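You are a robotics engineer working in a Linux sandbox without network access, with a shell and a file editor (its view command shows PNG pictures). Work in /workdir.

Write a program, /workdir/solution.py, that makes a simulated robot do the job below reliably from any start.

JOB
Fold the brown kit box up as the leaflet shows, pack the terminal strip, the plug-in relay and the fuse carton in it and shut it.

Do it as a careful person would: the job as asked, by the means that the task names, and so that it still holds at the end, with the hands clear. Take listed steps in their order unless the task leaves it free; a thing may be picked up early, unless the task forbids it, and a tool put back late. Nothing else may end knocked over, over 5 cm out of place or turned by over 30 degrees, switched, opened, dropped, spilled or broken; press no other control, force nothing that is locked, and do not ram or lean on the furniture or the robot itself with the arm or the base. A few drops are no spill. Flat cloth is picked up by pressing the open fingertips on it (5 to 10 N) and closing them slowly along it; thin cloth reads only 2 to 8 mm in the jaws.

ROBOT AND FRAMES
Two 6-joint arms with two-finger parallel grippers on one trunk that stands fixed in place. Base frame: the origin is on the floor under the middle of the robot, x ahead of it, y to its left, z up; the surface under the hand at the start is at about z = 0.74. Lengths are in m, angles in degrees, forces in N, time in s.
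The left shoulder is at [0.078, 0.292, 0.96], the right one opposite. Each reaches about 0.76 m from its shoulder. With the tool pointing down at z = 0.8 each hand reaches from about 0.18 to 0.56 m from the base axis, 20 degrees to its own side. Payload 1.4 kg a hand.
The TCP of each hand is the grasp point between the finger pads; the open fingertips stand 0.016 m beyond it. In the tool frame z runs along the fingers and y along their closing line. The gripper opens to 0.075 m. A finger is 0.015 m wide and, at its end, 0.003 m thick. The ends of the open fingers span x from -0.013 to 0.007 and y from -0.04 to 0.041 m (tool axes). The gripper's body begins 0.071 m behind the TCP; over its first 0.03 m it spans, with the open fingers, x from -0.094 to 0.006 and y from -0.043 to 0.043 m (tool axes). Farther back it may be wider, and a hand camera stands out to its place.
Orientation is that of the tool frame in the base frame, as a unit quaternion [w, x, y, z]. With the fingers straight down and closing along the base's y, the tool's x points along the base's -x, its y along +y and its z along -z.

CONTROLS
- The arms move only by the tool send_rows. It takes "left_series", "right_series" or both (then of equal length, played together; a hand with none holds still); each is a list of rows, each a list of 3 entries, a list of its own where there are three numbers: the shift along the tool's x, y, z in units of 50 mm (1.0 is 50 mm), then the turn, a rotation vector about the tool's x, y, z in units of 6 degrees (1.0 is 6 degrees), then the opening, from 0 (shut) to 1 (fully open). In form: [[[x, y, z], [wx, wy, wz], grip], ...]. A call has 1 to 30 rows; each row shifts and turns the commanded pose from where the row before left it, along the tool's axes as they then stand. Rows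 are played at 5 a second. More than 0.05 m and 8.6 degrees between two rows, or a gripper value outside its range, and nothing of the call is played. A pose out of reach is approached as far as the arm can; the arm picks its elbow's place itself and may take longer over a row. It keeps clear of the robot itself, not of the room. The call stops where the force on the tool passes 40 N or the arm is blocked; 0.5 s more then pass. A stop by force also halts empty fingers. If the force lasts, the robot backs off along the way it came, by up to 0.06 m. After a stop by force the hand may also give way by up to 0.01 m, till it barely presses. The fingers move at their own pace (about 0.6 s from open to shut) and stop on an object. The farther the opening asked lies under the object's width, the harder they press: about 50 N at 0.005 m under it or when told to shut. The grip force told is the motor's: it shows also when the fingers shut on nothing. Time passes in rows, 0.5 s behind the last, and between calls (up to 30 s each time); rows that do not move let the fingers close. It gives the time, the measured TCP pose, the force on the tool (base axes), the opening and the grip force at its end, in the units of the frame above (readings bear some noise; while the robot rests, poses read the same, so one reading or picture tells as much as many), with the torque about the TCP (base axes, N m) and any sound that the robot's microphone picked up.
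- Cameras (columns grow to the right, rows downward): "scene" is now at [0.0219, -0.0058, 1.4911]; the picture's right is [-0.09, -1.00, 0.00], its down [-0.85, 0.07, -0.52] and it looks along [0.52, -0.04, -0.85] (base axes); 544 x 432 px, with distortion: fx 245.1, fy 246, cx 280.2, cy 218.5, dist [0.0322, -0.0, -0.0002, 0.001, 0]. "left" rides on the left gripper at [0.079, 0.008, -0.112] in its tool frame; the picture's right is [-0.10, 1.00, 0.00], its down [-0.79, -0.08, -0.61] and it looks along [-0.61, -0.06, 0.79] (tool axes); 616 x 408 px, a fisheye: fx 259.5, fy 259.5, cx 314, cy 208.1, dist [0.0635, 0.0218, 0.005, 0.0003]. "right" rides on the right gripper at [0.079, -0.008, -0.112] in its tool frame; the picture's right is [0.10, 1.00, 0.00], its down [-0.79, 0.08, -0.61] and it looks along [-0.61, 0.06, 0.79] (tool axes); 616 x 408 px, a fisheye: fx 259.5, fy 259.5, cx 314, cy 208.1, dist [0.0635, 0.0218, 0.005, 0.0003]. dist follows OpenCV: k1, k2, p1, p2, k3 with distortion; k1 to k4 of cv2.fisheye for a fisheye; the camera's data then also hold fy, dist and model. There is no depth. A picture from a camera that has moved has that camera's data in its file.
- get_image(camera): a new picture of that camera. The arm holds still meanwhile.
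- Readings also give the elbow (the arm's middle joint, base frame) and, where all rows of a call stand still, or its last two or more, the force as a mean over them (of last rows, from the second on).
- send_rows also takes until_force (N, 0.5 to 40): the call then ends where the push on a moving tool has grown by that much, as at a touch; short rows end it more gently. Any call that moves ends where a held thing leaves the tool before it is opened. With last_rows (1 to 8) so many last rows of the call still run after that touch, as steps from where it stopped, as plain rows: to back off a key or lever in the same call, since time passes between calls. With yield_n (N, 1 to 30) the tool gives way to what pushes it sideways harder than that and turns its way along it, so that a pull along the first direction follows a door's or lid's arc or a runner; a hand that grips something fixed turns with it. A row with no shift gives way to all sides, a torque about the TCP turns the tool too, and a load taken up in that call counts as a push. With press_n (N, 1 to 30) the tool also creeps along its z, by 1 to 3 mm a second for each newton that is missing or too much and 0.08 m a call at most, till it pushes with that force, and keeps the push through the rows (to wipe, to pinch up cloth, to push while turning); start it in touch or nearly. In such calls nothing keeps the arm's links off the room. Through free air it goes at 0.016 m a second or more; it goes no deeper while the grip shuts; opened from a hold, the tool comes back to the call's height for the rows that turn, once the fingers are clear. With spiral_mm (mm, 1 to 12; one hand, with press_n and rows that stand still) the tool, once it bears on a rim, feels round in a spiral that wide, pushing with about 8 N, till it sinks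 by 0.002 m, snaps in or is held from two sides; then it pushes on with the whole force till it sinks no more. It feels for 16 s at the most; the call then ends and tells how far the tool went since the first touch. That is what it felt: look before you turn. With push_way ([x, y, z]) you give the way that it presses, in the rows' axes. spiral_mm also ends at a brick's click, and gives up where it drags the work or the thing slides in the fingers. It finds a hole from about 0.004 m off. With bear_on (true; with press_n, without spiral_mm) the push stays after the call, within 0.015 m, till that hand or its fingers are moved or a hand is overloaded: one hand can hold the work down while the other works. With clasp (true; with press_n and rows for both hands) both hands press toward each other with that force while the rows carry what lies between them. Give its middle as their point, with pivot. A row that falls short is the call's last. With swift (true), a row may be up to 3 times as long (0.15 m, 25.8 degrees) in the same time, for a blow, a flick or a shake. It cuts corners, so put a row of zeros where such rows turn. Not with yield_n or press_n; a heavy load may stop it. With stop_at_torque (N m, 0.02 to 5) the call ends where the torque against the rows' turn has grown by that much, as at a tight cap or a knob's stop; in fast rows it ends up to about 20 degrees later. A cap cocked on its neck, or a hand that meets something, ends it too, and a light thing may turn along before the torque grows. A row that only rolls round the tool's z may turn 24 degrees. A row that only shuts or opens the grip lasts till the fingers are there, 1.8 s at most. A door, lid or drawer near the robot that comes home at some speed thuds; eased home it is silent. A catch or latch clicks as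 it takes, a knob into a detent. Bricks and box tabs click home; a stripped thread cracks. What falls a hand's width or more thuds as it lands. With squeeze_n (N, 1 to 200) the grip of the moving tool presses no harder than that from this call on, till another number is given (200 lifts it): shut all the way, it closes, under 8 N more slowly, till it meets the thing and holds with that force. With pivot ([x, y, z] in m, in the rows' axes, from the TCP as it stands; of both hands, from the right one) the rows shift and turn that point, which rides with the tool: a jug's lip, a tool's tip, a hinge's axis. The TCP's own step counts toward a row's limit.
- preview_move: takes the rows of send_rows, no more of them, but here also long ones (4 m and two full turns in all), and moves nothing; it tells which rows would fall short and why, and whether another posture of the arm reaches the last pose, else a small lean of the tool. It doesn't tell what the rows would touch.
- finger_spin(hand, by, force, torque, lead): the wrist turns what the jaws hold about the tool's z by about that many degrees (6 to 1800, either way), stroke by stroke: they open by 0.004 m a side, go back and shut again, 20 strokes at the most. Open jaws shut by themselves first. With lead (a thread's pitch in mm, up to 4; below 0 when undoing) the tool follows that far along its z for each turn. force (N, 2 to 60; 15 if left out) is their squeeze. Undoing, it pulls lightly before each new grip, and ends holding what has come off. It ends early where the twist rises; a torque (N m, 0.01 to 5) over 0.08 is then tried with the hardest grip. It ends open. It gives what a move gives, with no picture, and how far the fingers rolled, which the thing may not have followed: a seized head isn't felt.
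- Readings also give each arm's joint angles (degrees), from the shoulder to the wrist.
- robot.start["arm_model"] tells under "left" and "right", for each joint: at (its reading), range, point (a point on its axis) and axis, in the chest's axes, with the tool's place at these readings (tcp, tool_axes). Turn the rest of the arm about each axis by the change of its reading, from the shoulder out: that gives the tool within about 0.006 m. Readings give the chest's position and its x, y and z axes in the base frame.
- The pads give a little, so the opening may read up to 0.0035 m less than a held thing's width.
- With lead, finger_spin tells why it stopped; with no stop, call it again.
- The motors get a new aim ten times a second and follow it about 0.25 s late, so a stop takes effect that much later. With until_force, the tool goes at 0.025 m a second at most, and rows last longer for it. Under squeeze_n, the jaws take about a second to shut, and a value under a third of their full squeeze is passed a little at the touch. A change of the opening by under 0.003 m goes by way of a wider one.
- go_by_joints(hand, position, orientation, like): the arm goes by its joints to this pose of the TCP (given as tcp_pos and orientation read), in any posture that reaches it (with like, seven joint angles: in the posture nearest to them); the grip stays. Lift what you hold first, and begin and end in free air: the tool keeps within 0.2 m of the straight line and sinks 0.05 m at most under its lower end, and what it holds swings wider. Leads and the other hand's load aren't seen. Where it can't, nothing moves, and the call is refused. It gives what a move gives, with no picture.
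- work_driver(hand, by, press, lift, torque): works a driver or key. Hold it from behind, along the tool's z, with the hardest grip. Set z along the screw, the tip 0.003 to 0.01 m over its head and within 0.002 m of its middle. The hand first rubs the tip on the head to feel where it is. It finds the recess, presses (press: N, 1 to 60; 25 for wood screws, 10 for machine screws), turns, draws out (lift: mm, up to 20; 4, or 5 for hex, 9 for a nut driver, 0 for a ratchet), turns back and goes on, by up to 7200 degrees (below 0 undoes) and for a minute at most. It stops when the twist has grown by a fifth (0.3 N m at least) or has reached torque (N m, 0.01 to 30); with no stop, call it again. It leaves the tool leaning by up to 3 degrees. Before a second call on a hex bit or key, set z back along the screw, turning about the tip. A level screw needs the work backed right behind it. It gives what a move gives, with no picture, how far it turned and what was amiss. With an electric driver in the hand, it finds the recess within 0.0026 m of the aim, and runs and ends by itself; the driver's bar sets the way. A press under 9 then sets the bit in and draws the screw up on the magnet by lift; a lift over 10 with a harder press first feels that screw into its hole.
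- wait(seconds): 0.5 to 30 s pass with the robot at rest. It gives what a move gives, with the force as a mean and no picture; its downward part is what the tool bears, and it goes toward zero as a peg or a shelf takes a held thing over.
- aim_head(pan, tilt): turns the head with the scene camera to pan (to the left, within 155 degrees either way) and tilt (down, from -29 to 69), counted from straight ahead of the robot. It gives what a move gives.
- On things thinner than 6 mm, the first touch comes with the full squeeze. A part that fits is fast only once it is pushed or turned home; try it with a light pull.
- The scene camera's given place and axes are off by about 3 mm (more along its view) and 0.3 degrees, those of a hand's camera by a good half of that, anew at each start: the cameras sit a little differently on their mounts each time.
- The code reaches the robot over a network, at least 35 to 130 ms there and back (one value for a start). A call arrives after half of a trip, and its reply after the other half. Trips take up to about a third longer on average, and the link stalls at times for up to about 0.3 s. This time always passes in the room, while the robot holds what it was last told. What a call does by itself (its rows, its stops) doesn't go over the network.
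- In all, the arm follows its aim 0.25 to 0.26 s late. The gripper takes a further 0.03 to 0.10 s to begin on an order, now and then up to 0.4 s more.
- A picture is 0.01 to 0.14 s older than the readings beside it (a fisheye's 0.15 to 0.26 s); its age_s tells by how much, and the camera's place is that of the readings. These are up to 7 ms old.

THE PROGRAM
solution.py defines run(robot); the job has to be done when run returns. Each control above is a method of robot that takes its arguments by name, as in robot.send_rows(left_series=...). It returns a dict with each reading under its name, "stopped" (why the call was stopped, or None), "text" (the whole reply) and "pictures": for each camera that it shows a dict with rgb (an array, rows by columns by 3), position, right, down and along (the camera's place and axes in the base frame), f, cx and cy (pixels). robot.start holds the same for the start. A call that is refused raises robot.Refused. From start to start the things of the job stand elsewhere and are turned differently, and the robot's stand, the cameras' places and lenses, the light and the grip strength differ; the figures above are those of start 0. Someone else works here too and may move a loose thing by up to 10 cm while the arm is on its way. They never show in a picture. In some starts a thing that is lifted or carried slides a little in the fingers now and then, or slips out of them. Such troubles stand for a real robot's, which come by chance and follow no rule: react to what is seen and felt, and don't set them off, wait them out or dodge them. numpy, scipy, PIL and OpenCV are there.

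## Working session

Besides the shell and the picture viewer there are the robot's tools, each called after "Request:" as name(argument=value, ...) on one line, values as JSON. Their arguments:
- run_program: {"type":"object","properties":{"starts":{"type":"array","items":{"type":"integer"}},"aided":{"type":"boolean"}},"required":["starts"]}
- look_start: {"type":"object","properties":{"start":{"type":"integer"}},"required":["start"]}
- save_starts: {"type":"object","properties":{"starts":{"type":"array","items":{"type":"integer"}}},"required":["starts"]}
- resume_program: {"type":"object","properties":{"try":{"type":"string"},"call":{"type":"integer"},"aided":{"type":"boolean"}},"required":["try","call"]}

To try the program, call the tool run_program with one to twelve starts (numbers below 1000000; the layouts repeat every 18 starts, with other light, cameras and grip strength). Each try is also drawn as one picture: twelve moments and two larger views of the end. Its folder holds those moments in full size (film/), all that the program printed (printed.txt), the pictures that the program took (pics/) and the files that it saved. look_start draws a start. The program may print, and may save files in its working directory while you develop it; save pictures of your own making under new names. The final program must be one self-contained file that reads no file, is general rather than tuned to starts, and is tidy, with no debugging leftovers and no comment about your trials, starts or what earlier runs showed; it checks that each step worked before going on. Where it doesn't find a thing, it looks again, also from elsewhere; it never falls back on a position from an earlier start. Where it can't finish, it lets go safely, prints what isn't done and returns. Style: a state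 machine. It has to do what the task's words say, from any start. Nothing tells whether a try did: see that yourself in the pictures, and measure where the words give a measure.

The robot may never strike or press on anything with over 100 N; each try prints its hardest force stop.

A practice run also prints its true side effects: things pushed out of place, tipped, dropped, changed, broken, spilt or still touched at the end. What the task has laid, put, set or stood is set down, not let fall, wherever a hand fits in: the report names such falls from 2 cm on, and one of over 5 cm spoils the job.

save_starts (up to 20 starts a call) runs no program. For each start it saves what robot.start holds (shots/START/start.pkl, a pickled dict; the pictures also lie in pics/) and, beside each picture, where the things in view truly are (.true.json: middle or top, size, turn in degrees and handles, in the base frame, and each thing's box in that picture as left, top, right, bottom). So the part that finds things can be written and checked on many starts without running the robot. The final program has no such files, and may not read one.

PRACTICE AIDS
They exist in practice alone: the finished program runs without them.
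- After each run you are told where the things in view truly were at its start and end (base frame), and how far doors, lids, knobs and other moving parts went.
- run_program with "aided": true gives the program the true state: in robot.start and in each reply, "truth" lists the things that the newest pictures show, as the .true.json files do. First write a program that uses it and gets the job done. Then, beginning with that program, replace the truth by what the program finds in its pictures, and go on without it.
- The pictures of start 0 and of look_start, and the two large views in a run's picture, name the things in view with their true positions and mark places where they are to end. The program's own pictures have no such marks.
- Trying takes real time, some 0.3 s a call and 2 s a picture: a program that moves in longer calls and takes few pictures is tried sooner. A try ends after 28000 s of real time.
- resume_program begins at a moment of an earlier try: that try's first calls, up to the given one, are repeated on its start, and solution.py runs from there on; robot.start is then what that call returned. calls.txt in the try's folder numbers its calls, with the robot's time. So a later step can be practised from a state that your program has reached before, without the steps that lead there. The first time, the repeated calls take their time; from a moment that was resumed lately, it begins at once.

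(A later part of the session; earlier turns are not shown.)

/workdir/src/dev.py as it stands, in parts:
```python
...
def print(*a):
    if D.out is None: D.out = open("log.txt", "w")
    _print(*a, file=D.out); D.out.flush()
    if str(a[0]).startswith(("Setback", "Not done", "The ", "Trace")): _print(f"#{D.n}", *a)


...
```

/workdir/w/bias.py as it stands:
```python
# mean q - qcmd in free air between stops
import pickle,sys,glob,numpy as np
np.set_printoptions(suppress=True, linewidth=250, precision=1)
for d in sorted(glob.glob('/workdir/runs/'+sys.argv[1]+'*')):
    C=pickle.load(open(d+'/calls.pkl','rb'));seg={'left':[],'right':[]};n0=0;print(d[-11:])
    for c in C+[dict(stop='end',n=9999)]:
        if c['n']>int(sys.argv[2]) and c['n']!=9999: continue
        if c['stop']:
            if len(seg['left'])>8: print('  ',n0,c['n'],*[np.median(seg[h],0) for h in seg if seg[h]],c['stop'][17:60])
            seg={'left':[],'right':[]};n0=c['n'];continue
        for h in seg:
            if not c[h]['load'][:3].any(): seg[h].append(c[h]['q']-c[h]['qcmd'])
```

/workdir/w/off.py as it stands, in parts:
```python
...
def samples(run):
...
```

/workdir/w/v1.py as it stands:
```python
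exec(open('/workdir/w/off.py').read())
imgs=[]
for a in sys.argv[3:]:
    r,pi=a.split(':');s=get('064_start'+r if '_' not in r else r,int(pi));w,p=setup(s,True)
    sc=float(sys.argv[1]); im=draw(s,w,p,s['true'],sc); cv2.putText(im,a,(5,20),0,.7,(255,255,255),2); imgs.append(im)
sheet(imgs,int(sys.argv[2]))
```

```bash
cd /workdir && grep "err \[" runs/070_start34/log.txt | awk 'NR%7==1' | cut -c1-90; python3 - <<'E'
import pickle,glob,numpy as np
np.set_printoptions(suppress=True, linewidth=250, precision=1)
for d in sorted(glob.glob('runs/070*')):
    S=pickle.load(open(d+'/samples.pkl','rb'))
    a=S[3]['after'];b=[s for s in S if s['n']<1270][-8]['after']
    print(d[-2:],'L',a[9:15],b[9:15],'R',a[15:21],b[15:21],'m',b[33:39])
E
```

```text
  #4 p1 track scene 1.00 box 354,147,-175 err [ 3.6  6.1 -0.1]
  #93 p13 track scene 1.00 box 354,147,-175 err [-10.    6.5   0.1]
  #173 p24 look l 1.00 box 349,56,178 err [-22.7  10.7   1. ]
  #225 p33 look l 1.00 box 343,37,-179 err [-18.1  13.1   0.7]
  #281 p42 look l 1.00 box 347,39,-178 err [-18.7  13.9   1.3]
  #339 p51 find_again r 0.99 box 338,36,-177 err [-12.8  14.7   1.5] s- 11(+3)
  #384 p59 find_again l 0.99 box 347,38,-178 err [-16.6  16.8   1.6]
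  #432 p68 gauge l 0.95 box 345,30,-179 err [-20.7  15.5   1.4] s- 51(+3)
  #490 p78 look l 0.71 box 423,28,-180 err [-19.5  18.5   1.8] s+ 16(-3)
  #553 p89 gauge l 0.83 box 433,27,178 err [-15.9  19.7   1.6] s+ 83(-4) fe+ 1(-14)!!
  #606 p98 gauge l 0.87 box 426,34,176 err [-16.8  19.6   1.5] fe+ -4(-9)!!
  #654 p106 look l 0.92 box 400,32,176 err [-17.7  20.6   2.2] s- 86(+3)
  #722 p116 look r 0.79 box 398,32,176 err [-17.3  18.8   1.4]
  #785 p127 gauge l 0.63 box 405,14,179 err [-16.6  24.9   1.2] top 4(+8)!! inner 4(-4) fe
  #855 p136 find_again r 0.83 box 405,14,179 err [-13.8  19.5   1.6]
  #907 p145 look r 0.96 box 350,36,179 err [-14.8  15.4   1.6]
  #972 p156 gauge r 0.71 box 420,41,177 err [-14.1  19.4   1.9] w+ 18(-1)
  #1041 p166 gauge r 0.89 box 425,45,177 err [-11.5  19.4   2. ] w+ 72(+3)
  #1095 p176 look r 0.67 box 424,41,177 err [-11.2  20.7   2.1]
  #1242 p193 look r 0.61 box 427,39,177 err [-18.8  20.    2.3]
  #1325 p203 look l 0.61 box 430,55,175 err [-15.9  22.1   2.2] flap 51(-4)
  #1402 p214 look l 0.63 box 440,220,177 err [-25.5  25.9   1.8] top 88(-8)!! inner 92(+7)
18 L [-0.5 -0.   0.2  1.8  0.5  2. ] [-0.1 -0.2  0.4  1.7  0.5  2.6] R [-0.7  0.9 -0.9  2.3 -0.1 -0.7] [-1.  -0.1  0.6  1.9 -0.3 -1.2] m [ 1.9 -0.3 -0.4  0.3  1.4 -0.1]
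19 L [ 0.1  0.2  0.2  0.8  2.1 -1.8] [ 0.3  0.2  0.2  0.9  2.1 -1.5] R [ 0.   0.2 -0.2  1.1  0.2  0.5] [-0.3 -0.  -0.   1.2 -0.1  0. ] m [-1.9 -0.6 -0.1  0.2 -0.7 -0.4]
21 L [-0.3  0.5 -0.3  1.5 -0.1  1. ] [ 0.1  0.2  0.   1.6 -0.1  1. ] R [-0.3  1.5 -0.4  1.7  1.6 -1.4] [-0.3  0.3  0.4  1.8  1.1 -1.2] m [-0.  -1.   0.2 -0.9  0.4  0.2]
22 L [-0.4 -0.4  0.5 -1.8 -0.2 -0.4] [-0.2 -0.1  0.  -1.5 -0.1 -0.5] R [-1.   0.7 -0.2 -0.3 -1.8 -0.4] [-1.3  0.3  0.  -0.4 -2.  -0.3] m [-0.9  0.1 -0.  -0.5  1.8 -0.2]
24 L [-1.   0.4  0.2 -1.   0.5  3.4] [-1.4  0.3  0.4 -0.7  0.6  3.7] R [ 0.6 -0.6  0.7 -2.3  0.6  2.3] [ 0.4 -0.5  0.1 -2.1  0.2  1.5] m [-0.3 -1.6  0.4  1.5  1.5 -0.4]
26 L [-0.8  0.4 -0.2  3.1 -0.2 -1. ] [-0.9  0.3 -0.   3.2 -0.2 -0.7] R [ 1.  -0.   0.4  0.5  0.6 -2.4] [ 1.  -0.2  0.4  0.4  0.4 -2.9] m [ 1.  -0.2 -0.  -0.9  1.7  0. ]
29 L [-0.1  0.2  0.8  0.9  1.  -2.8] [ 0.2  0.3  0.7  1.1  1.1 -2.7] R [ 0.8  0.7 -0.2  1.6  1.4 -1.7] [ 0.6  0.3  0.2  1.5  1.1 -1.9] m [-2.3  0.1  0.3 -0.9  0.2  0.7]
30 L [ 0.8  0.   0.9  0.1  0.7 -0.9] [ 1.3 -0.1  0.7  0.3  0.6 -0.9] R [ 0.1  0.9 -0.9  4.   2.3 -4.2] [-0.7  0.1 -0.3  4.3  2.2 -4.7] m [-1.5  0.  -0.1  0.4  2.4  0.1]
31 L [ 0.8 -1.4  1.4 -3.8 -0.   2.2] [ 1.1 -0.2 -0.4 -3.4 -0.   1.8] R [-0.3  0.8 -1.3  0.2  1.5  0.5] [-1.1  0.4 -0.8  0.2  1.5  0.4] m [ 1.   0.7 -0.6 -1.3  0.2 -0.2]
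33 L [-0.4 -0.1  0.2  0.4 -1.4 -3.4] [-0.3 -0.1  0.1  0.5 -1.5 -3.8] R [ 0.   0.5 -0.2  1.1  1.  -2.4] [-0.3  0.4 -0.2  1.2  1.  -2.4] m [-0.2 -0.4 -0.5  0.3  0.8  0.2]
34 L [-0.4  3.4 -2.5  6.2  2.4 -0.9] [-2.2  0.9  0.4  6.4  2.4 -1.3] R [ 2.2  0.   0.4 -0.8  1.3  0.8] [ 3.8  0.2 -0.3 -0.6  1.   0.6] m [-0.9 -0.3  1.5 -1.8  2.2  0.2]
35 L [ 0.2 -1.8  3.  -4.  -2.4  2.4] [ 0.8 -0.7  0.7 -3.1 -2.6  2.1] R [-1.9  1.6 -1.5  3.2 -1.6 -5.4] [-2.9  0.8 -0.   2.7 -1.7 -5.4] m [ 1.4 -0.  -0.9  0.7  1.1  0. ]
```

```bash
cd /workdir && tail -c +1480 w/off.py; python3 w/v1.py 1 2 070_start34:195 070_start34:196 070_start34:197 070_start34:203; ls -t w/*.png /tmp/*.png 2>/dev/null | head -2
```

```text
fter=False):
    w=World(s['start']);w.x=(s['after'] if after else s['x']).copy();w.cov=s['cov'].copy()
    p=Picture(dict(s['data'],rgb=np.array(Image.open(s['file']).convert('RGB'))))
    w.hide_arms(s['a'][0],p,s['reply'])
    return w,p
def draw(s,w,p,angles=None,scale=2,col=(0,255,0),img=None):
    if img is None:
        img=p.rgb.astype(np.uint8).copy()
        img[p.usable==0]=(img[p.usable==0]*0.75).astype(np.uint8)
        img=cv2.resize(img,None,fx=scale,fy=scale,interpolation=cv2.INTER_CUBIC)
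    eye=inverse(w.box())@w.eye(s['a'][0],p,s['reply'])
    e=visible_edges(p,eye,{**w.angles(),**(angles or {})})
    px=p.pixels(apply(inverse(eye),e['points']))
    for q,o in zip(px,e['outline']):
        cv2.circle(img,(int((q[0]+.5)*scale),int((q[1]+.5)*scale)),1,col if o else (255,255,0),-1)
    return img
def sheet(imgs,cols,f='/workdir/w/m.png'):
    h,w=imgs[0].shape[:2]
    while len(imgs)%cols: imgs.append(np.zeros_like(imgs[0]))
    Image.fromarray(np.vstack([np.hstack(imgs[i:i+cols]) for i in range(0,len(imgs),cols)])).save(f)
w/m.png
w/leaf.png
```

View /workdir/w/m.png

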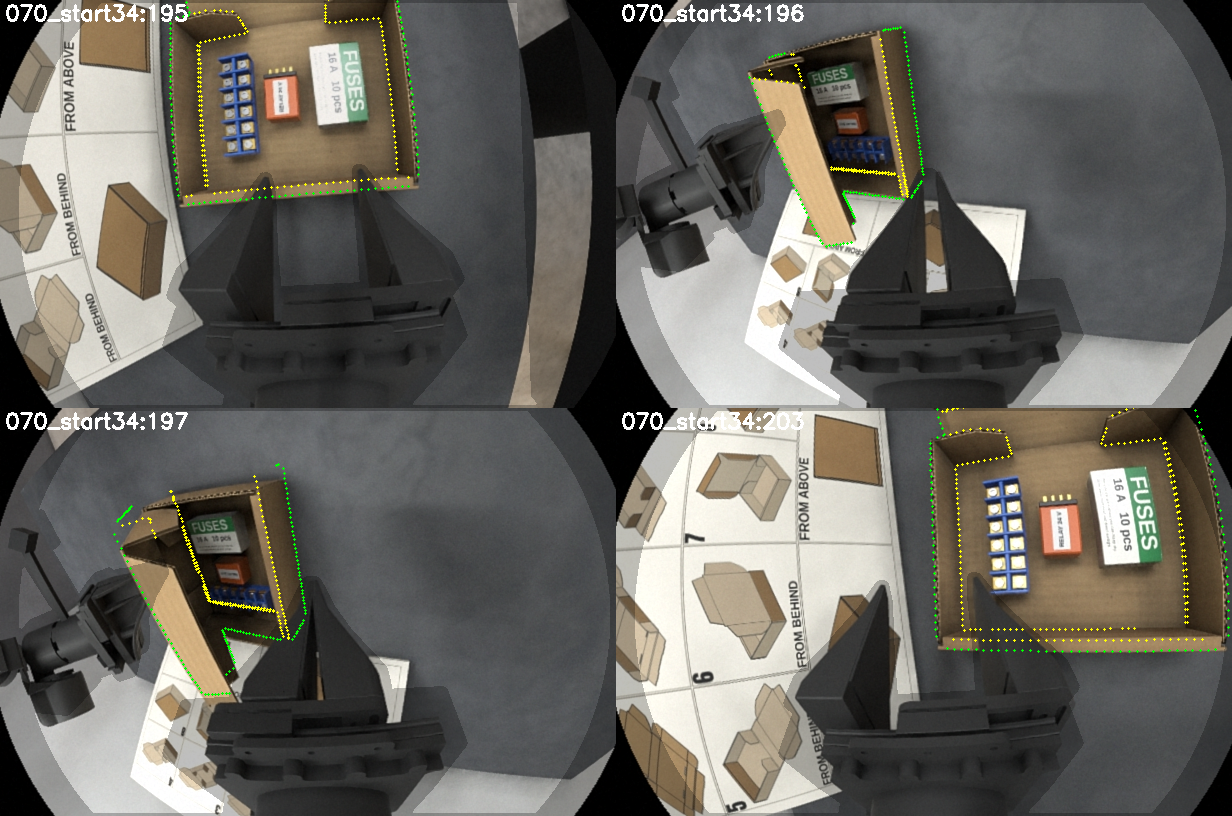

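```bash
cd /workdir && python3 w/calls.py 070_start34 1290 1345 | grep -v "^#[0-9]* settle" | cut -c1-170;  python3 w/calls.py 070_start34 1425 1446 | grep -v "^#[0-9]* settle" | cut -c1-170
```

```text
#1290 withdra<run r [9,51,77] off[-2,-1,4] g0/12 F[3,2,1] front=90 top=81 back=91 lid=41 flap=51 s+=89 fe+=90 be+=93 w+=95 be-=93 w-=92  
#1291 travel<withdra l [32,-176,188] off[-2,1,0] g0/0 F[1,1,-0] inner=98 s-=89  
#1292 travel<withdra r [5,100,126] off[-4,-1,0] g0/12 F[2,0,-0] back=58 lid=28  
#1293 travel<withdra r [2,99,199] off[-3,-1,3] g0/12 F[0,0,-2]   
#1294 retire<withdra l [111,-338,242] off[-3,0,2] g75/0 F[1,1,-2]   
#1295 retire<withdra r [117,453,240] off[-5,1,1] g75/0 F[1,0,0] lid=25  
#1296 find_bo<recover   
#1299 stand_b<reasses l [48,-167,128] off[48,-17,16] g75/0 F[1,0,-0] r [-1,340,173] off[-1,0,2] g75/0 F[-1,0,1] back=47  
#1300 stand_b<reasses l [-65,-161,121] off[-65,-11,10] g75/0 F[7,2,-3]   
#1303 withdra<run l [-176,-159,198] off[-79,-9,66] g75/0 F[-6,-0,3] fe-=90  
#1304 withdra<run r [18,346,174] off[-1,1,1] g75/0 F[-1,-0,0]   
#1305 travel<withdra r [19,365,247] off[-2,1,6] g75/0 F[1,-1,-1]   
#1306 retire<withdra l [216,-286,160] off[-123,9,-80] g75/0 F[-3,-1,0]   
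#1307 retire<withdra l [275,-305,144] off[-63,-9,-96] g75/0 F[-1,-0,0]   
#1308 retire<withdra r [-33,405,242] off[-4,1,3] g75/0 F[1,-0,-1]   
#1309 find_bo<recover   
#1312 stand_b<reasses l [-95,-120,95] off[-95,30,-16] g75/0 F[3,-1,0] r [-5,344,174] off[-5,4,3] g75/0 F[2,0,-1]   
#1315 travel<gauge l [-58,-127,108] off[-78,28,-33] g0/44 F[-2,0,-0]   
#1318 __init_<swing_o l [-69,-81,111] off[-89,29,-11] g50/0 F[-1,-1,1]   
#1319 __init_<__init_ l [-81,-40,80] off[-101,32,-8] g50/0 F[-0,-0,1]   
#1326 __init_<__init_ l [-94,-35,60] off[-114,37,0] g50/0 F[4,-2,7]   
#1331 __init_<__init_ l [-98,-34,52] off[-118,38,-1] g50/0 F[5,-0,17] top=84 inner=95  
#1332 swing_o<shut r [22,173,61] off[-3,4,-0] g0/10 F[1,1,1] top=87 inner=92  
#1337 swing_o<shut r [21,68,80] off[-4,-1,1] g0/11 F[2,3,1] back=89 lid=31  
#1338 brace<swing_o l [-99,-33,53] off[-119,39,1] g50/0 F[1,-2,15]   
#1339 swing_o<shut r [22,56,71] off[-3,-0,2] g0/11 F[3,3,3] back=91 lid=51  
#1340 wait<swing_o l [-99,-33,53] off[-119,39,1] g50/0 F[0,-2,14] r [22,55,71] off[-3,-1,2] g0/11 F[1,3,3]   
#1341 lift<leave l [-99,-33,61] off[-119,39,7] g50/0 F[-2,-1,4]   
#1342 leave<swing_o l [-65,-131,103] off[-85,29,-29] g60/0 F[-1,1,-1] back=61 lid=30  
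#1343 swing_o<shut l [-67,-137,124] off[-77,23,-27] g5/0 F[1,0,-1]   
#1426 __init_<swing_o l [19,-109,123] off[-1,1,1] g50/0 F[-3,-2,0] front=89 top=87 inner=92 back=3 lid=23 flap=60 s+=89 fe+=90 w+=95 s-=89 w-=92  
#1427 __init_<__init_ l [21,-71,88] off[1,1,0] g50/0 F[-3,-1,-1] be+=93  
#1434 __init_<__init_ l [19,-73,60] off[-1,-1,0] g50/0 F[1,1,0]   
#1436 __init_<__init_ l [20,-74,49] off[-0,-2,-3] g50/0 F[-1,1,12]   
#1437 swing_o<shut r [16,198,2] off[-9,13,20] g0/23 F[2,17,9] front=91 back=0 lid=27 flap=94  
#1442 swing_o<shut r [37,81,82] off[12,10,2] g0/24 F[3,4,0] back=66 lid=36 flap=60 be-=93  
#1443 swing_o<shut r [38,63,82] off[13,-8,2] g0/24 F[3,3,1] back=78 lid=39  
#1444 brace<swing_o l [19,-88,49] off[-1,-16,-3] g50/0 F[-3,-7,16]   
#1445 swing_o<shut r [38,43,75] off[13,-13,6] g0/24 F[2,2,2] back=91 lid=47  
#1446 wait<swing_o l [19,-87,49] off[-1,-15,-3] g50/0 F[-1,-6,15] r [38,43,74] off[13,-13,5] g0/24 F[3,3,3]   
```

```bash
cd /workdir && python3 w/calls.py 070_start34 1294 1312 q | grep -o "^#[0-9]* [a-z_<]*\| l \[.*c\[[^]]*\] r\| l \[.*c\[[^]]*\]  *$" | paste - - | cut -c1-220; sed -n 1296,1302p runs/070_start34/calls.txt; python3 w/bias.py 070_start34 1290;  python3 w/bias.py 070_start29 1290; python3 w/bias.py 070_start31 1290; grep -c go_by runs/070_*/calls.txt | tr '\n' ' '; cat src/kin.py
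```

```text
#1294 retire<withdra	#1295 retire<withdra
#1296 find_bo<recover	#1299 stand_b<reasses
 l [48,-167,128] off[48,-17,16] g75/0 F[1,0,-0] q[23,49,55,70,75,-82] dq[-2.3,-18.4,31.2,-14.4,1.8,17.5] c[-1.9,-17.2,29.5,-13.4,1.5,17.3] r	#1300 stand_b<reasses
 l [-65,-161,121] off[-65,-11,10] g75/0 F[7,2,-3] q[26,66,25,69,73,-99] dq[0.0,-1.1,1.7,-15.4,-0.1,-0.1] c[0.4,0.7,-0.7,0.1,-0.4,-0.1]   	#1303 withdra<run
#1304 withdra<run	#1305 travel<withdra
#1306 retire<withdra	 l [216,-286,160] off[-123,9,-80] g75/0 F[-3,-1,0] q[-10,1,120,28,75,-2] dq[11.6,-3.6,24.0,-45.0,-12.6,-3.1] c[13.3,1.0,-1.3,-5.8,-1.1,-5.6]   
#1307 retire<withdra	 l [275,-305,144] off[-63,-9,-96] g75/0 F[-1,-0,0] q[-22,2,122,33,73,4] dq[-1.0,-2.6,26.1,-39.8,-14.9,3.3] c[-0.1,-1.0,0.4,0.1,0.3,0.7]   
#1308 retire<withdra	#1309 find_bo<recover
#1312 stand_b<reasses	 l [-95,-120,95] off[-95,30,-16] g75/0 F[3,-1,0] q[14,27,104,18,69,-78] dq[0.6,3.5,4.0,-30.0,-3.7,2.7] c[0.4,0.7,-0.7,-0.4,-0.4,-0.1] r [-5,344,174] off[-5,4,3] g75/0 F[2,0,-1] q[1,14,99,65,74,-81] 
1296 2296.8 s aim_head
1297 2297.9 s wait
1298 2298.1 s get_image
1299 2304.7 s send_rows
1300 2306.2 s send_rows
1301 2307.3 s wait
1302 2307.4 s get_image
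070_start34
   0 82 [ 0.3 -0.3  0.2 -0.1  0.  -0.2] [ 0.   0.3 -0.3  0.2  0.1 -0.2] (left hand): the held thing left the tool; 
   82 288 [ 0.1  0.1  0.2 -0.3  0.2  0.2] [-0.   0.4 -0.1 -0.2  0.3  0.1] (left hand): the held thing left the tool; 
   288 984 [-0.1  0.6  0.5 -0.4  0.1 -0.1] [ 0.1  0.2 -0.3  0.1  0.3  0.3] (right hand): the force on the tool passed 
   984 9999 [-0.  -0.2  0.2  0.1  0.2  0. ] [-0.1  0.8 -0.2  0.  -0.4 -0.3] 
070_start29
   0 248 [-0.1  0.7  0.  -0.2 -0.2 -0.2] [ 0.1  0.3  0.3 -0.5  0.3  0.5] (left hand): the force on the tool passed i
   248 742 [-0.1  0.1  0.1 -0.   0.   0.2] [0.  0.  0.  0.2 0.1 0.1] (right hand): the force on the tool passed 
   742 9999 [-0.  -0.3  0.3 -0.1  0.2  0.2] [ 0.1  0.7 -0.5  0.3 -0.2  0. ] 
070_start31
   0 451 [ 0.   0.3 -0.1  0.   0.2  0.1] [-0.3  0.2  0.   0.   0.3 -0.1] (left hand): the held thing left the tool; 
   451 485 [-0.1  0.6 -0.  -0.1  0.3  0.5] [ 0.1  0.7 -0.1  0.3  0.5  0. ] (left hand): the held thing left the tool; 
   486 9999 [ 0.1 -0.1  0.2 -0.2  0.3  0.2] [ 0.2  0.6  0.2 -0.3 -0.1  0.1] 
runs/070_start18/calls.txt:2 runs/070_start19/calls.txt:4 runs/070_start21/calls.txt:2 runs/070_start22/calls.txt:0 runs/070_start24/calls.txt:0 runs/070_start26/calls.txt:2 runs/070_start29/calls.txt:4 runs/070_start30/calls.txt:2 runs/070_start31/calls.txt:4 runs/070_start33/calls.txt:2 runs/070_start34/calls.txt:9 runs/070_start35/calls.txt:2 # ---------------------------------------------------------------- the arm's kinematics

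JOINTS = [0, 1, 3, 4, 5, 6]
FINGER_REACH = 16.0
FULL_GAP = 75.0


class Chain:
    """Forward and inverse kinematics of one arm, from the robot's own description."""

    def __init__(self, start, hand):
        model = start["arm_model"][hand]
        chest = 1000 * np.array(start["chest position"])
        self.side = 1 if hand == "left" else -1
        self.at = np.array(model["at"])[JOINTS]
        self.limits = np.array(model["range"])[JOINTS]
        self.points = 1000 * np.array(model["point"])[JOINTS] + chest
        self.axes = unit(np.array(model["axis"])[JOINTS])
        u, _, vt = np.linalg.svd(np.array(model["tool_axes"]).T)
        self.tool = frame(u @ vt, 1000 * np.array(model["tcp"]) + chest)
        points, _, tool = self.links([0, 0, 90, 0, 90, 0])
        self.column = np.array([*points[0][:2], points[1][2]])
        self.shoulder_offset = points[1][0] - points[0][0]
        self.upper = points[2][2] - points[1][2]
        fore = points[3] - points[2]
        self.fore, self.fore_bend = np.hypot(fore[0], fore[2]), np.degrees(np.arctan2(fore[2], fore[0]))
        self.wrist_offset = points[4][0] - points[3][0]
        self.wrist = apply(inverse(tool), [points[4][0], points[5][1], points[5][2]])

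    def links(self, q):
        """Joint points, joint axes and the tool's pose at joint angles q."""
        T, points, axes = np.eye(4), [], []
        for point, axis, angle in zip(self.points, self.axes, q - self.at):
            points.append(apply(T, point))
            axes.append(T[:3, :3] @ axis)
            T = T @ about(point, axis, angle)
        return np.array(points), np.array(axes), T @ self.tool

    def solve(self, T, offset=0):
        """Joint angles for a tool pose, less their offset, and the least room (degrees) that they leave to any limit."""
        w = apply(T, self.wrist) - self.column
        yaw = np.degrees(np.arctan2(w[1], w[0]))
        R = turn(Z, -yaw) @ T[:3, :3]
        swing = np.degrees(np.arcsin(np.clip(R[1, 2], -1, 1)))
        pitch = np.degrees(np.arctan2(-R[2, 2], R[0, 2]))
        rest = turn(Z, -swing) @ turn(Y, -pitch) @ R
        roll = np.degrees(np.arctan2(rest[2, 1], rest[1, 1]))
        out = np.hypot(w[0], w[1]) - self.shoulder_offset - self.wrist_offset * cosd(pitch)
        up = w[2] + self.wrist_offset * sind(pitch)
        c = (out ** 2 + up ** 2 - self.upper ** 2 - self.fore ** 2) / (2 * self.upper * self.fore)
        bend = np.degrees(np.arccos(np.clip(c, -1, 1)))
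        lean = np.degrees(np.arctan2(out, up) - np.arctan2(self.fore * sind(bend), self.upper + self.fore * cosd(bend)))
        elbow = bend + self.fore_bend
        q = np.array([-self.side * yaw, lean, elbow, pitch - lean - elbow + 90, 90 + self.side * swing, -self.side * roll]) - offset
        room = min((q - self.limits[:, 0]).min(), (self.limits[:, 1] - q).min(), bend - 10 - 200 * max(c - 1, 0))
        return q, room

    def reach(self, T, offset, tip):
        """Joint angles within the limits. Where a joint runs out, the tool's tip keeps its place and the tool leans."""
        q = self.solve(T, offset)[0]
        for _ in range(3):
            held = np.clip(q, *(self.limits + [1.5, -1.5]).T)
            points, axes, tool = self.links(held + offset)
            miss = apply(T, tip) - apply(tool, tip)
            if np.linalg.norm(miss) < 0.2:
                break
            J = np.radians(np.cross(axes[:3], apply(tool, tip) - points[:3])).T
            q = held + np.r_[np.linalg.solve(J.T @ J + 0.02 * np.eye(3), J.T @ miss).clip(-10, 10), 0, 0, 0]
        return q
```

```bash
cd /workdir && sed -n 1,123p src/find.py
```

```text
# ---------------------------------------------------------------- finding the box, the parts and the free table

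PART_HEIGHT = 21.0
STRIP, RELAY, CARTON = "terminal strip", "plug-in relay", "fuse carton"
PART_SIZE = {STRIP: (90, 28), RELAY: (46, 28), CARTON: (70, 42)}
COLOURED_SIZE = {STRIP: (90, 28), RELAY: (35, 28), CARTON: (70, 42)}
Sighting = namedtuple("Sighting", "place yaw fit")


def rectangle(place, yaw, size):
    return place + np.array([(1, 1), (-1, 1), (-1, -1), (1, -1)]) * size / 2 @ [heading(yaw), heading(yaw + 90)]


def hull(points):
    return cv2.convexHull(np.asarray(points, np.float32))


class TopView:
    """A picture laid onto a level plane, as a grid with x down its rows and y along them."""

    def __init__(self, picture, eye, height, step, middle=(460, 0), size=(680, 1280)):
        self.eye, self.step, self.height = eye[:3, 3], step, TABLE_Z + height
        self.corner = np.array(middle) - np.array(size) / 2
        self.places = self.corner + step * np.moveaxis(np.indices([int(s / step) for s in size]), 0, -1)
        local = apply(inverse(eye), np.dstack([self.places, np.full(self.places.shape[:2], self.height)]))
        pixels = picture.pixels(local)
        self.framed = picture.sees(pixels, past_arms=True) & (unit(local)[..., 2] > 0.35)
        self.seen = self.framed & picture.sees(pixels)
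        self.rgb = picture.sample(pixels)
        shares = (self.rgb + 7) / (self.rgb.sum(-1, keepdims=True) + 21)
        grey = self.seen & (np.ptp(shares, axis=-1) < 0.11)
        self.tint = shares - (np.median(shares[grey], 0) if grey.any() else 1 / 3)

    def shadow(self, points):
        """Where points of the room show in the view."""
        return self.eye[:2] + (points[:, :2] - self.eye[:2]) * (self.eye[2] - self.height) / (self.eye[2] - points[:, 2:])

    def brownness(self):
        return np.clip((self.tint[..., 0] - self.tint[..., 2] - 0.1) / 0.05, -1, 1) * self.seen

    def find_box(self, box, angles, turns):
        """Match the box's outline, turned by any of these angles: its place and yaw, and the share that matches."""
        frames, brown, half, best = panel_frames(angles), self.brownness().astype(np.float32), int(370 / self.step), (-1, None)
        outlines = [apply(box @ frames[name], [(u, v, 0) for u, v in PANELS[name][3]]) for name in PANELS]
        yaw = np.degrees(np.arctan2(box[1, 0], box[0, 0]))
        for angle in turns:
            shape = np.zeros((2 * half + 1,) * 2, np.uint8)
            for outline in outlines:
                cells = (self.shadow(apply(about(box[:3, 3], Z, angle), outline)) - box[:2, 3]) / self.step + half
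                cv2.fillPoly(shape, [np.round(cells[:, ::-1]).astype(np.int32)], 1)
            pattern = 2.0 * shape - cv2.dilate(shape, np.ones((9, 9), np.uint8))
            match = cv2.filter2D(brown, -1, pattern / abs(pattern).sum(), borderType=cv2.BORDER_CONSTANT)
            if match.max() > best[0]:
                best = match.max(), [*self.places.reshape(-1, 2)[match.argmax()], yaw + angle]
        return best[1], best[0]

    def blobs(self, name):
        """The places covered by each patch that has a part's colours."""
        r, g, b = np.moveaxis(self.tint, -1, 0)
        seed = self.framed & {STRIP: b - np.maximum(r, g) > 0.07, RELAY: (r - g > 0.08) & (r - g > g - b + 0.045),
                              CARTON: g - np.maximum(r, b) > 0.04}[name]
        patches, count = label(cv2.dilate(seed.astype(np.uint8), np.ones((int(9 / self.step) | 1,) * 2, np.uint8)))
        for i in range(1, count + 1):
            patch = seed & (patches == i)
            if patch.sum() * self.step ** 2 < 90:
                continue
            if name == CARTON:
                near = self.framed & (np.linalg.norm(self.places - self.places[patch].mean(0), axis=-1) < 55)
                white = near & (self.rgb[..., 2] > 0.76 * np.percentile(self.rgb[near, 2], 93))
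                joined = label(cv2.dilate((patch | white).astype(np.uint8), np.ones((3, 3), np.uint8)))[0]
                patch |= white & np.isin(joined, joined[patch])
            yield self.places[patch]

    def find_part(self, name):
        """The best match of a part's outline among the patches of its colour. The view lies at the part's top."""
        best = Sighting(None, 0, 0)
        for places in self.blobs(name):
            outline = hull(places)
            moments = cv2.moments(outline)
            if not moments["m00"]:
                continue
            middle = np.array([moments["m10"], moments["m01"]]) / moments["m00"]
            foot = self.shadow(np.array([[*middle, self.height - PART_HEIGHT]]))[0] - middle
            foot *= 0.3 if name == CARTON else 1
            # One end of the relay is black, so that its coloured faces may show across it alone.
            for yaw, lengthwise in product(range(0, 180, 3), (1, 0) if name == RELAY else (1,)):
                side = foot - (1 - lengthwise) * (foot @ heading(yaw)) * heading(yaw)
                top = rectangle(middle - side / 2, yaw, COLOURED_SIZE[name])
                model = hull(np.vstack([top, top + side]))
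                common = cv2.intersectConvexConvex(outline, model)[0]
                fit = common / (moments["m00"] + cv2.contourArea(model) - common)
                if fit > best.fit:
                    best = Sighting(middle - side / 2, yaw, fit)
        return best


class Table:
    """What the head camera has seen of the table: where it ends, and where the leaflet stands."""

    def __init__(self, view, loose):
        """`loose` marks the cells that the blank and the parts cover."""
        self.places = view.places
        x, y = np.moveaxis(view.places, -1, 0)
        light = view.rgb.sum(-1)
        brown = view.tint[..., 0] - view.tint[..., 2]
        middle = view.seen & ~loose & (abs(x - 420) < 120) & (abs(y) < 450)
        other = (light > 1.6 * np.median(light[middle])) | (brown > np.median(brown[middle]) + 0.045)
        self.barred = cv2.morphologyEx((view.seen & ~loose & other).astype(np.uint8), cv2.MORPH_OPEN, np.ones((3, 3))) > 0
        ahead = abs(y[0]) < 330
        beyond = (self.barred[:, ahead].sum(1) > 0.4 * (view.seen & ~loose)[:, ahead].sum(1) + 5) & (x[:, 0] < 340)
        self.near_edge = x[beyond, 0].max(initial=120) + 30
        self.foot = np.where(self.barred & (x > 480) & (abs(y) < 450), x, 2000).min(0)

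    def room(self, place):
        """How far a place lies from the table's edges and the leaflet."""
        return min(np.linalg.norm(self.places[self.barred] - place, axis=1).min(initial=999) - 15, place[0] - self.near_edge)

    def headroom(self, points):
        """How far points of the room stay in front of the leaning leaflet."""
        foot = np.interp(points[:, 1], self.places[0, :, 1], self.foot)
        return (foot + 0.55 * (points[:, 2] - TABLE_Z) - points[:, 0]).min()
```

```bash
cd /workdir && for s in 21 24 33; do grep -B4 -A3 -m1 "^Setback" runs/070_start$s/log.txt | cut -c1-150; done; grep -B3 -A3 -m1 "^Setback" runs/070_start35/log.txt | cut -c1-250; python3 w/calls.py 070_start29 732 743 q | cut -c1-200; python3 w/calls.py 070_start29 244 249 q | cut -c1-200;  python3 w/calls.py 070_start33 642 645 q | cut -c1-200
```

```text
> #105 t138 r228 shift [333.  40. 187.]
  #108 p17 find_again r 0.92 box 358,101,148 err [-4.3 -1.4 -0.5]
  #112 p18 look l 0.82 box 358,101,148 err [-4.8 -2.  -0.3]
  #120 p19 find_again l 0.13 box 339,64,162 err [ -8.3 -13.5  22.7]
Setback while raising the sides: the box is not where it was
  #131 p20 track scene 1.00 box 339,64,162 err [-4.1 -0.6 -0.4]
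  #135 p21 gauge l 0.82 box 339,64,162 err [-4.8 -0.5 -0.5]
== #135 t194 r313 sides
> #57 t80 r133 shift [331.  40. 187.]
  #60 p11 find_again r 1.00 box 375,141,149 err [ 4.1  3.7 -0.5]
  #64 p12 look l 0.96 box 375,141,149 err [ 4.7  3.7 -0.4]
  #72 p13 find_again l 0.23 box 348,51,175 err [-18.1  -6.3   9.3]
Setback while raising the sides: the box is not where it was
  #83 p14 track scene 1.00 box 348,51,175 err [ 5.3  3.  -0.2]
  #86 p15 gauge l 0.99 box 348,51,175 err [ 4.9  1.9 -0.4]
== #86 t133 r218 sides
> #128 t174 r286 shift [331.  53. 173.]
  #132 p17 find_again r 1.00 box 407,43,-146 err [-5.7 -1.6 -0.1]
  #137 p18 look l 0.99 box 407,43,-146 err [-4.4 -3.1 -0.2]
  #146 p19 find_again l 0.17 box 325,53,-170 err [-10.7  -8.1 -10.3]
Setback while raising the sides: the box is not where it was
  #157 p20 track scene 0.99 box 325,53,-170 err [-2.9 -2.  -0.5]
  #160 p21 gauge l 0.96 box 325,53,-170 err [-0.8 -3.3 -0.6]
== #160 t236 r398 sides
  #135 p17 find_again l 1.00 box 474,-143,-25 err [ 1.  -7.6 -1.3]
  #138 p18 look r 1.00 box 474,-143,-25 err [ 1.9 -5.4 -1.2]
   !! call 143 left hand out of reach, approached as far as the arm can: row 10 (row 10: the arm would meet the robot's body; short by 0.007 m and 1.0 degrees)
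Setback while raising the sides: a pose is out of reach
  #156 p19 track scene 0.86 box 339,-41,0 err [ 2.8 -5.1 -0.7]
  #159 p20 gauge r 0.71 box 339,-41,0 err [-1.6 -2.5 -0.8]
== #159 t229 r391 sides
#733 take_ed<clamp r [129,219,40] off[-2,-1,2] g41/0 F[-3,-1,-1] q[36,-1,154,-1,84,-50] dq[-0.2,-0.3,-0.5,0.7,-0.3,-0.0] c[0.1,-0.6,0.2,-0.4,0.2,0.1] front=90 top=80 inner=99 s+=89 fe+=90 be+=94 w+=17
#734 settle<look r [132,221,37] off[2,1,-1] g41/0 F[-1,2,1] q[36,-0,155,-2,85,-50] dq[0.3,-0.0,0.2,0.1,0.2,0.1] c[0.2,1.0,0.4,-0.8,0.3,0.1]   
#735 settle<look r [128,218,38] off[-2,-2,1] g41/0 F[-1,-0,-0] q[36,-0,154,-2,84,-50] dq[0.1,0.4,-0.5,-0.0,0.0,-0.2] c[-0.3,1.1,-1.0,-0.8,-0.5,-0.5]   
#736 settle<look r [129,218,39] off[-2,-2,2] g41/0 F[-1,0,0] q[36,-1,155,-2,84,-49] dq[0.1,-0.4,0.1,-0.5,0.1,0.3] c[-0.4,-0.4,0.3,-0.8,-0.5,0.1]   
#737 settle<look r [129,219,39] off[-1,-1,1] g41/0 F[1,1,1] q[36,-1,155,-2,84,-50] dq[0.0,-0.3,-0.0,-0.1,0.0,-0.0] c[-0.4,0.9,-0.7,0.2,-0.5,-0.4]   
#740 take_ed<clamp r [132,221,7] off[2,1,0] g41/0 F[-1,0,1] q[36,8,158,-14,85,-49] dq[0.4,-0.3,0.3,0.0,0.4,0.3] c[0.1,0.9,0.3,-0.6,0.2,0.1]   
#741 settle<take_ed r [130,220,7] off[-0,-0,0] g41/0 F[2,2,1] q[36,8,157,-14,84,-49] dq[0.0,0.1,-0.1,0.0,0.0,0.2] c[-0.4,1.0,-0.7,-0.6,-0.5,-0.4]   
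#742 take_ed<clamp r [129,223,3] off[6,3,0] g27/0 F[1,-1,4] q[36,9,158,-14,84,-49] dq[0.3,-0.9,0.1,2.0,-0.0,0.4] c[-0.4,1.5,0.6,0.9,-0.7,-0.3]   stopped in row 3 (right hand): the force on the to
#743 anchor<withdra l [93,-140,112] off[-0,0,-0] g75/0 F[-0,1,0] q[19,6,122,45,74,-67] dq[0.0,0.0,-0.0,-0.0,-0.0,0.0] c[-0.0,-0.0,0.0,-0.0,-0.0,-0.0] r [116,223,7] off[0,-0,-0] g27/0 F[0,0,3] q[36,9,1
#246 take_ed<clamp l [136,-29,9] off[-0,1,1] g52/0 F[-0,-0,1] q[42,23,130,8,76,-45] dq[0.1,-0.0,-0.1,0.0,0.1,0.3] c[0.4,0.4,0.5,-0.4,-0.2,0.3] s+=36 s-=87  
#247 take_ed<clamp l [130,-32,3] off[2,-2,-2] g38/0 F[1,-0,1] q[42,24,130,8,76,-46] dq[-0.1,0.2,0.1,0.2,-0.1,0.1] c[-0.1,0.4,0.5,-0.4,-0.2,-0.2]   
#248 clamp<raise_p l [102,-25,13] off[21,5,-10] g14/4 F[1,-0,2] q[42,23,130,6,77,-46] dq[12.4,-29.9,49.7,-57.6,20.3,13.4] c[-0.1,0.9,-0.3,-0.9,0.6,-0.4] s+=63  stopped in row 2 (left hand): the force 
#249 anchor<withdra l [101,-25,13] off[0,0,0] g15/5 F[-0,-0,2] q[42,23,130,6,77,-46] dq[0.1,-0.0,0.0,-0.0,0.2,0.1] c[-0.0,-0.0,-0.0,0.0,0.0,-0.0] r [61,264,111] off[0,0,0] g75/0 F[0,1,-0] q[14,8,121,4
#642 settle<take_ed r [129,219,7] off[-2,-1,0] g39/0 F[1,0,-2] q[36,8,159,-15,84,-52] dq[-0.2,0.2,-0.2,-0.2,-0.1,-0.3] c[-0.5,-1.0,-1.0,0.7,-0.5,-0.8] front=90 top=80 inner=99 s+=89 fe+=90 be+=94 w+=1
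#643 settle<take_ed r [130,219,7] off[-0,-1,0] g39/0 F[-2,-0,-2] q[36,8,159,-15,85,-51] dq[0.2,0.1,-0.1,-0.1,0.2,0.2] c[0.1,-1.1,0.5,0.9,0.4,0.1]   
#644 take_ed<clamp r [127,223,4] off[4,3,2] g31/0 F[1,0,0] q[36,9,160,-15,84,-52] dq[0.3,-1.2,0.0,2.1,0.1,0.0] c[-0.4,0.8,0.9,1.5,-0.5,-0.5]   stopped in row 3 (right hand): the force on the to
#645 anchor<withdra l [84,-145,113] off[0,0,0] g75/0 F[-0,1,-0] q[19,7,122,45,77,-66] dq[-0.0,-0.0,0.0,-0.0,-0.0,-0.0] c[-0.0,-0.0,0.0,-0.0,-0.0,-0.0] r [115,223,8] off[-0,0,0] g31/0 F[0,-1,0] q[36,9,
```

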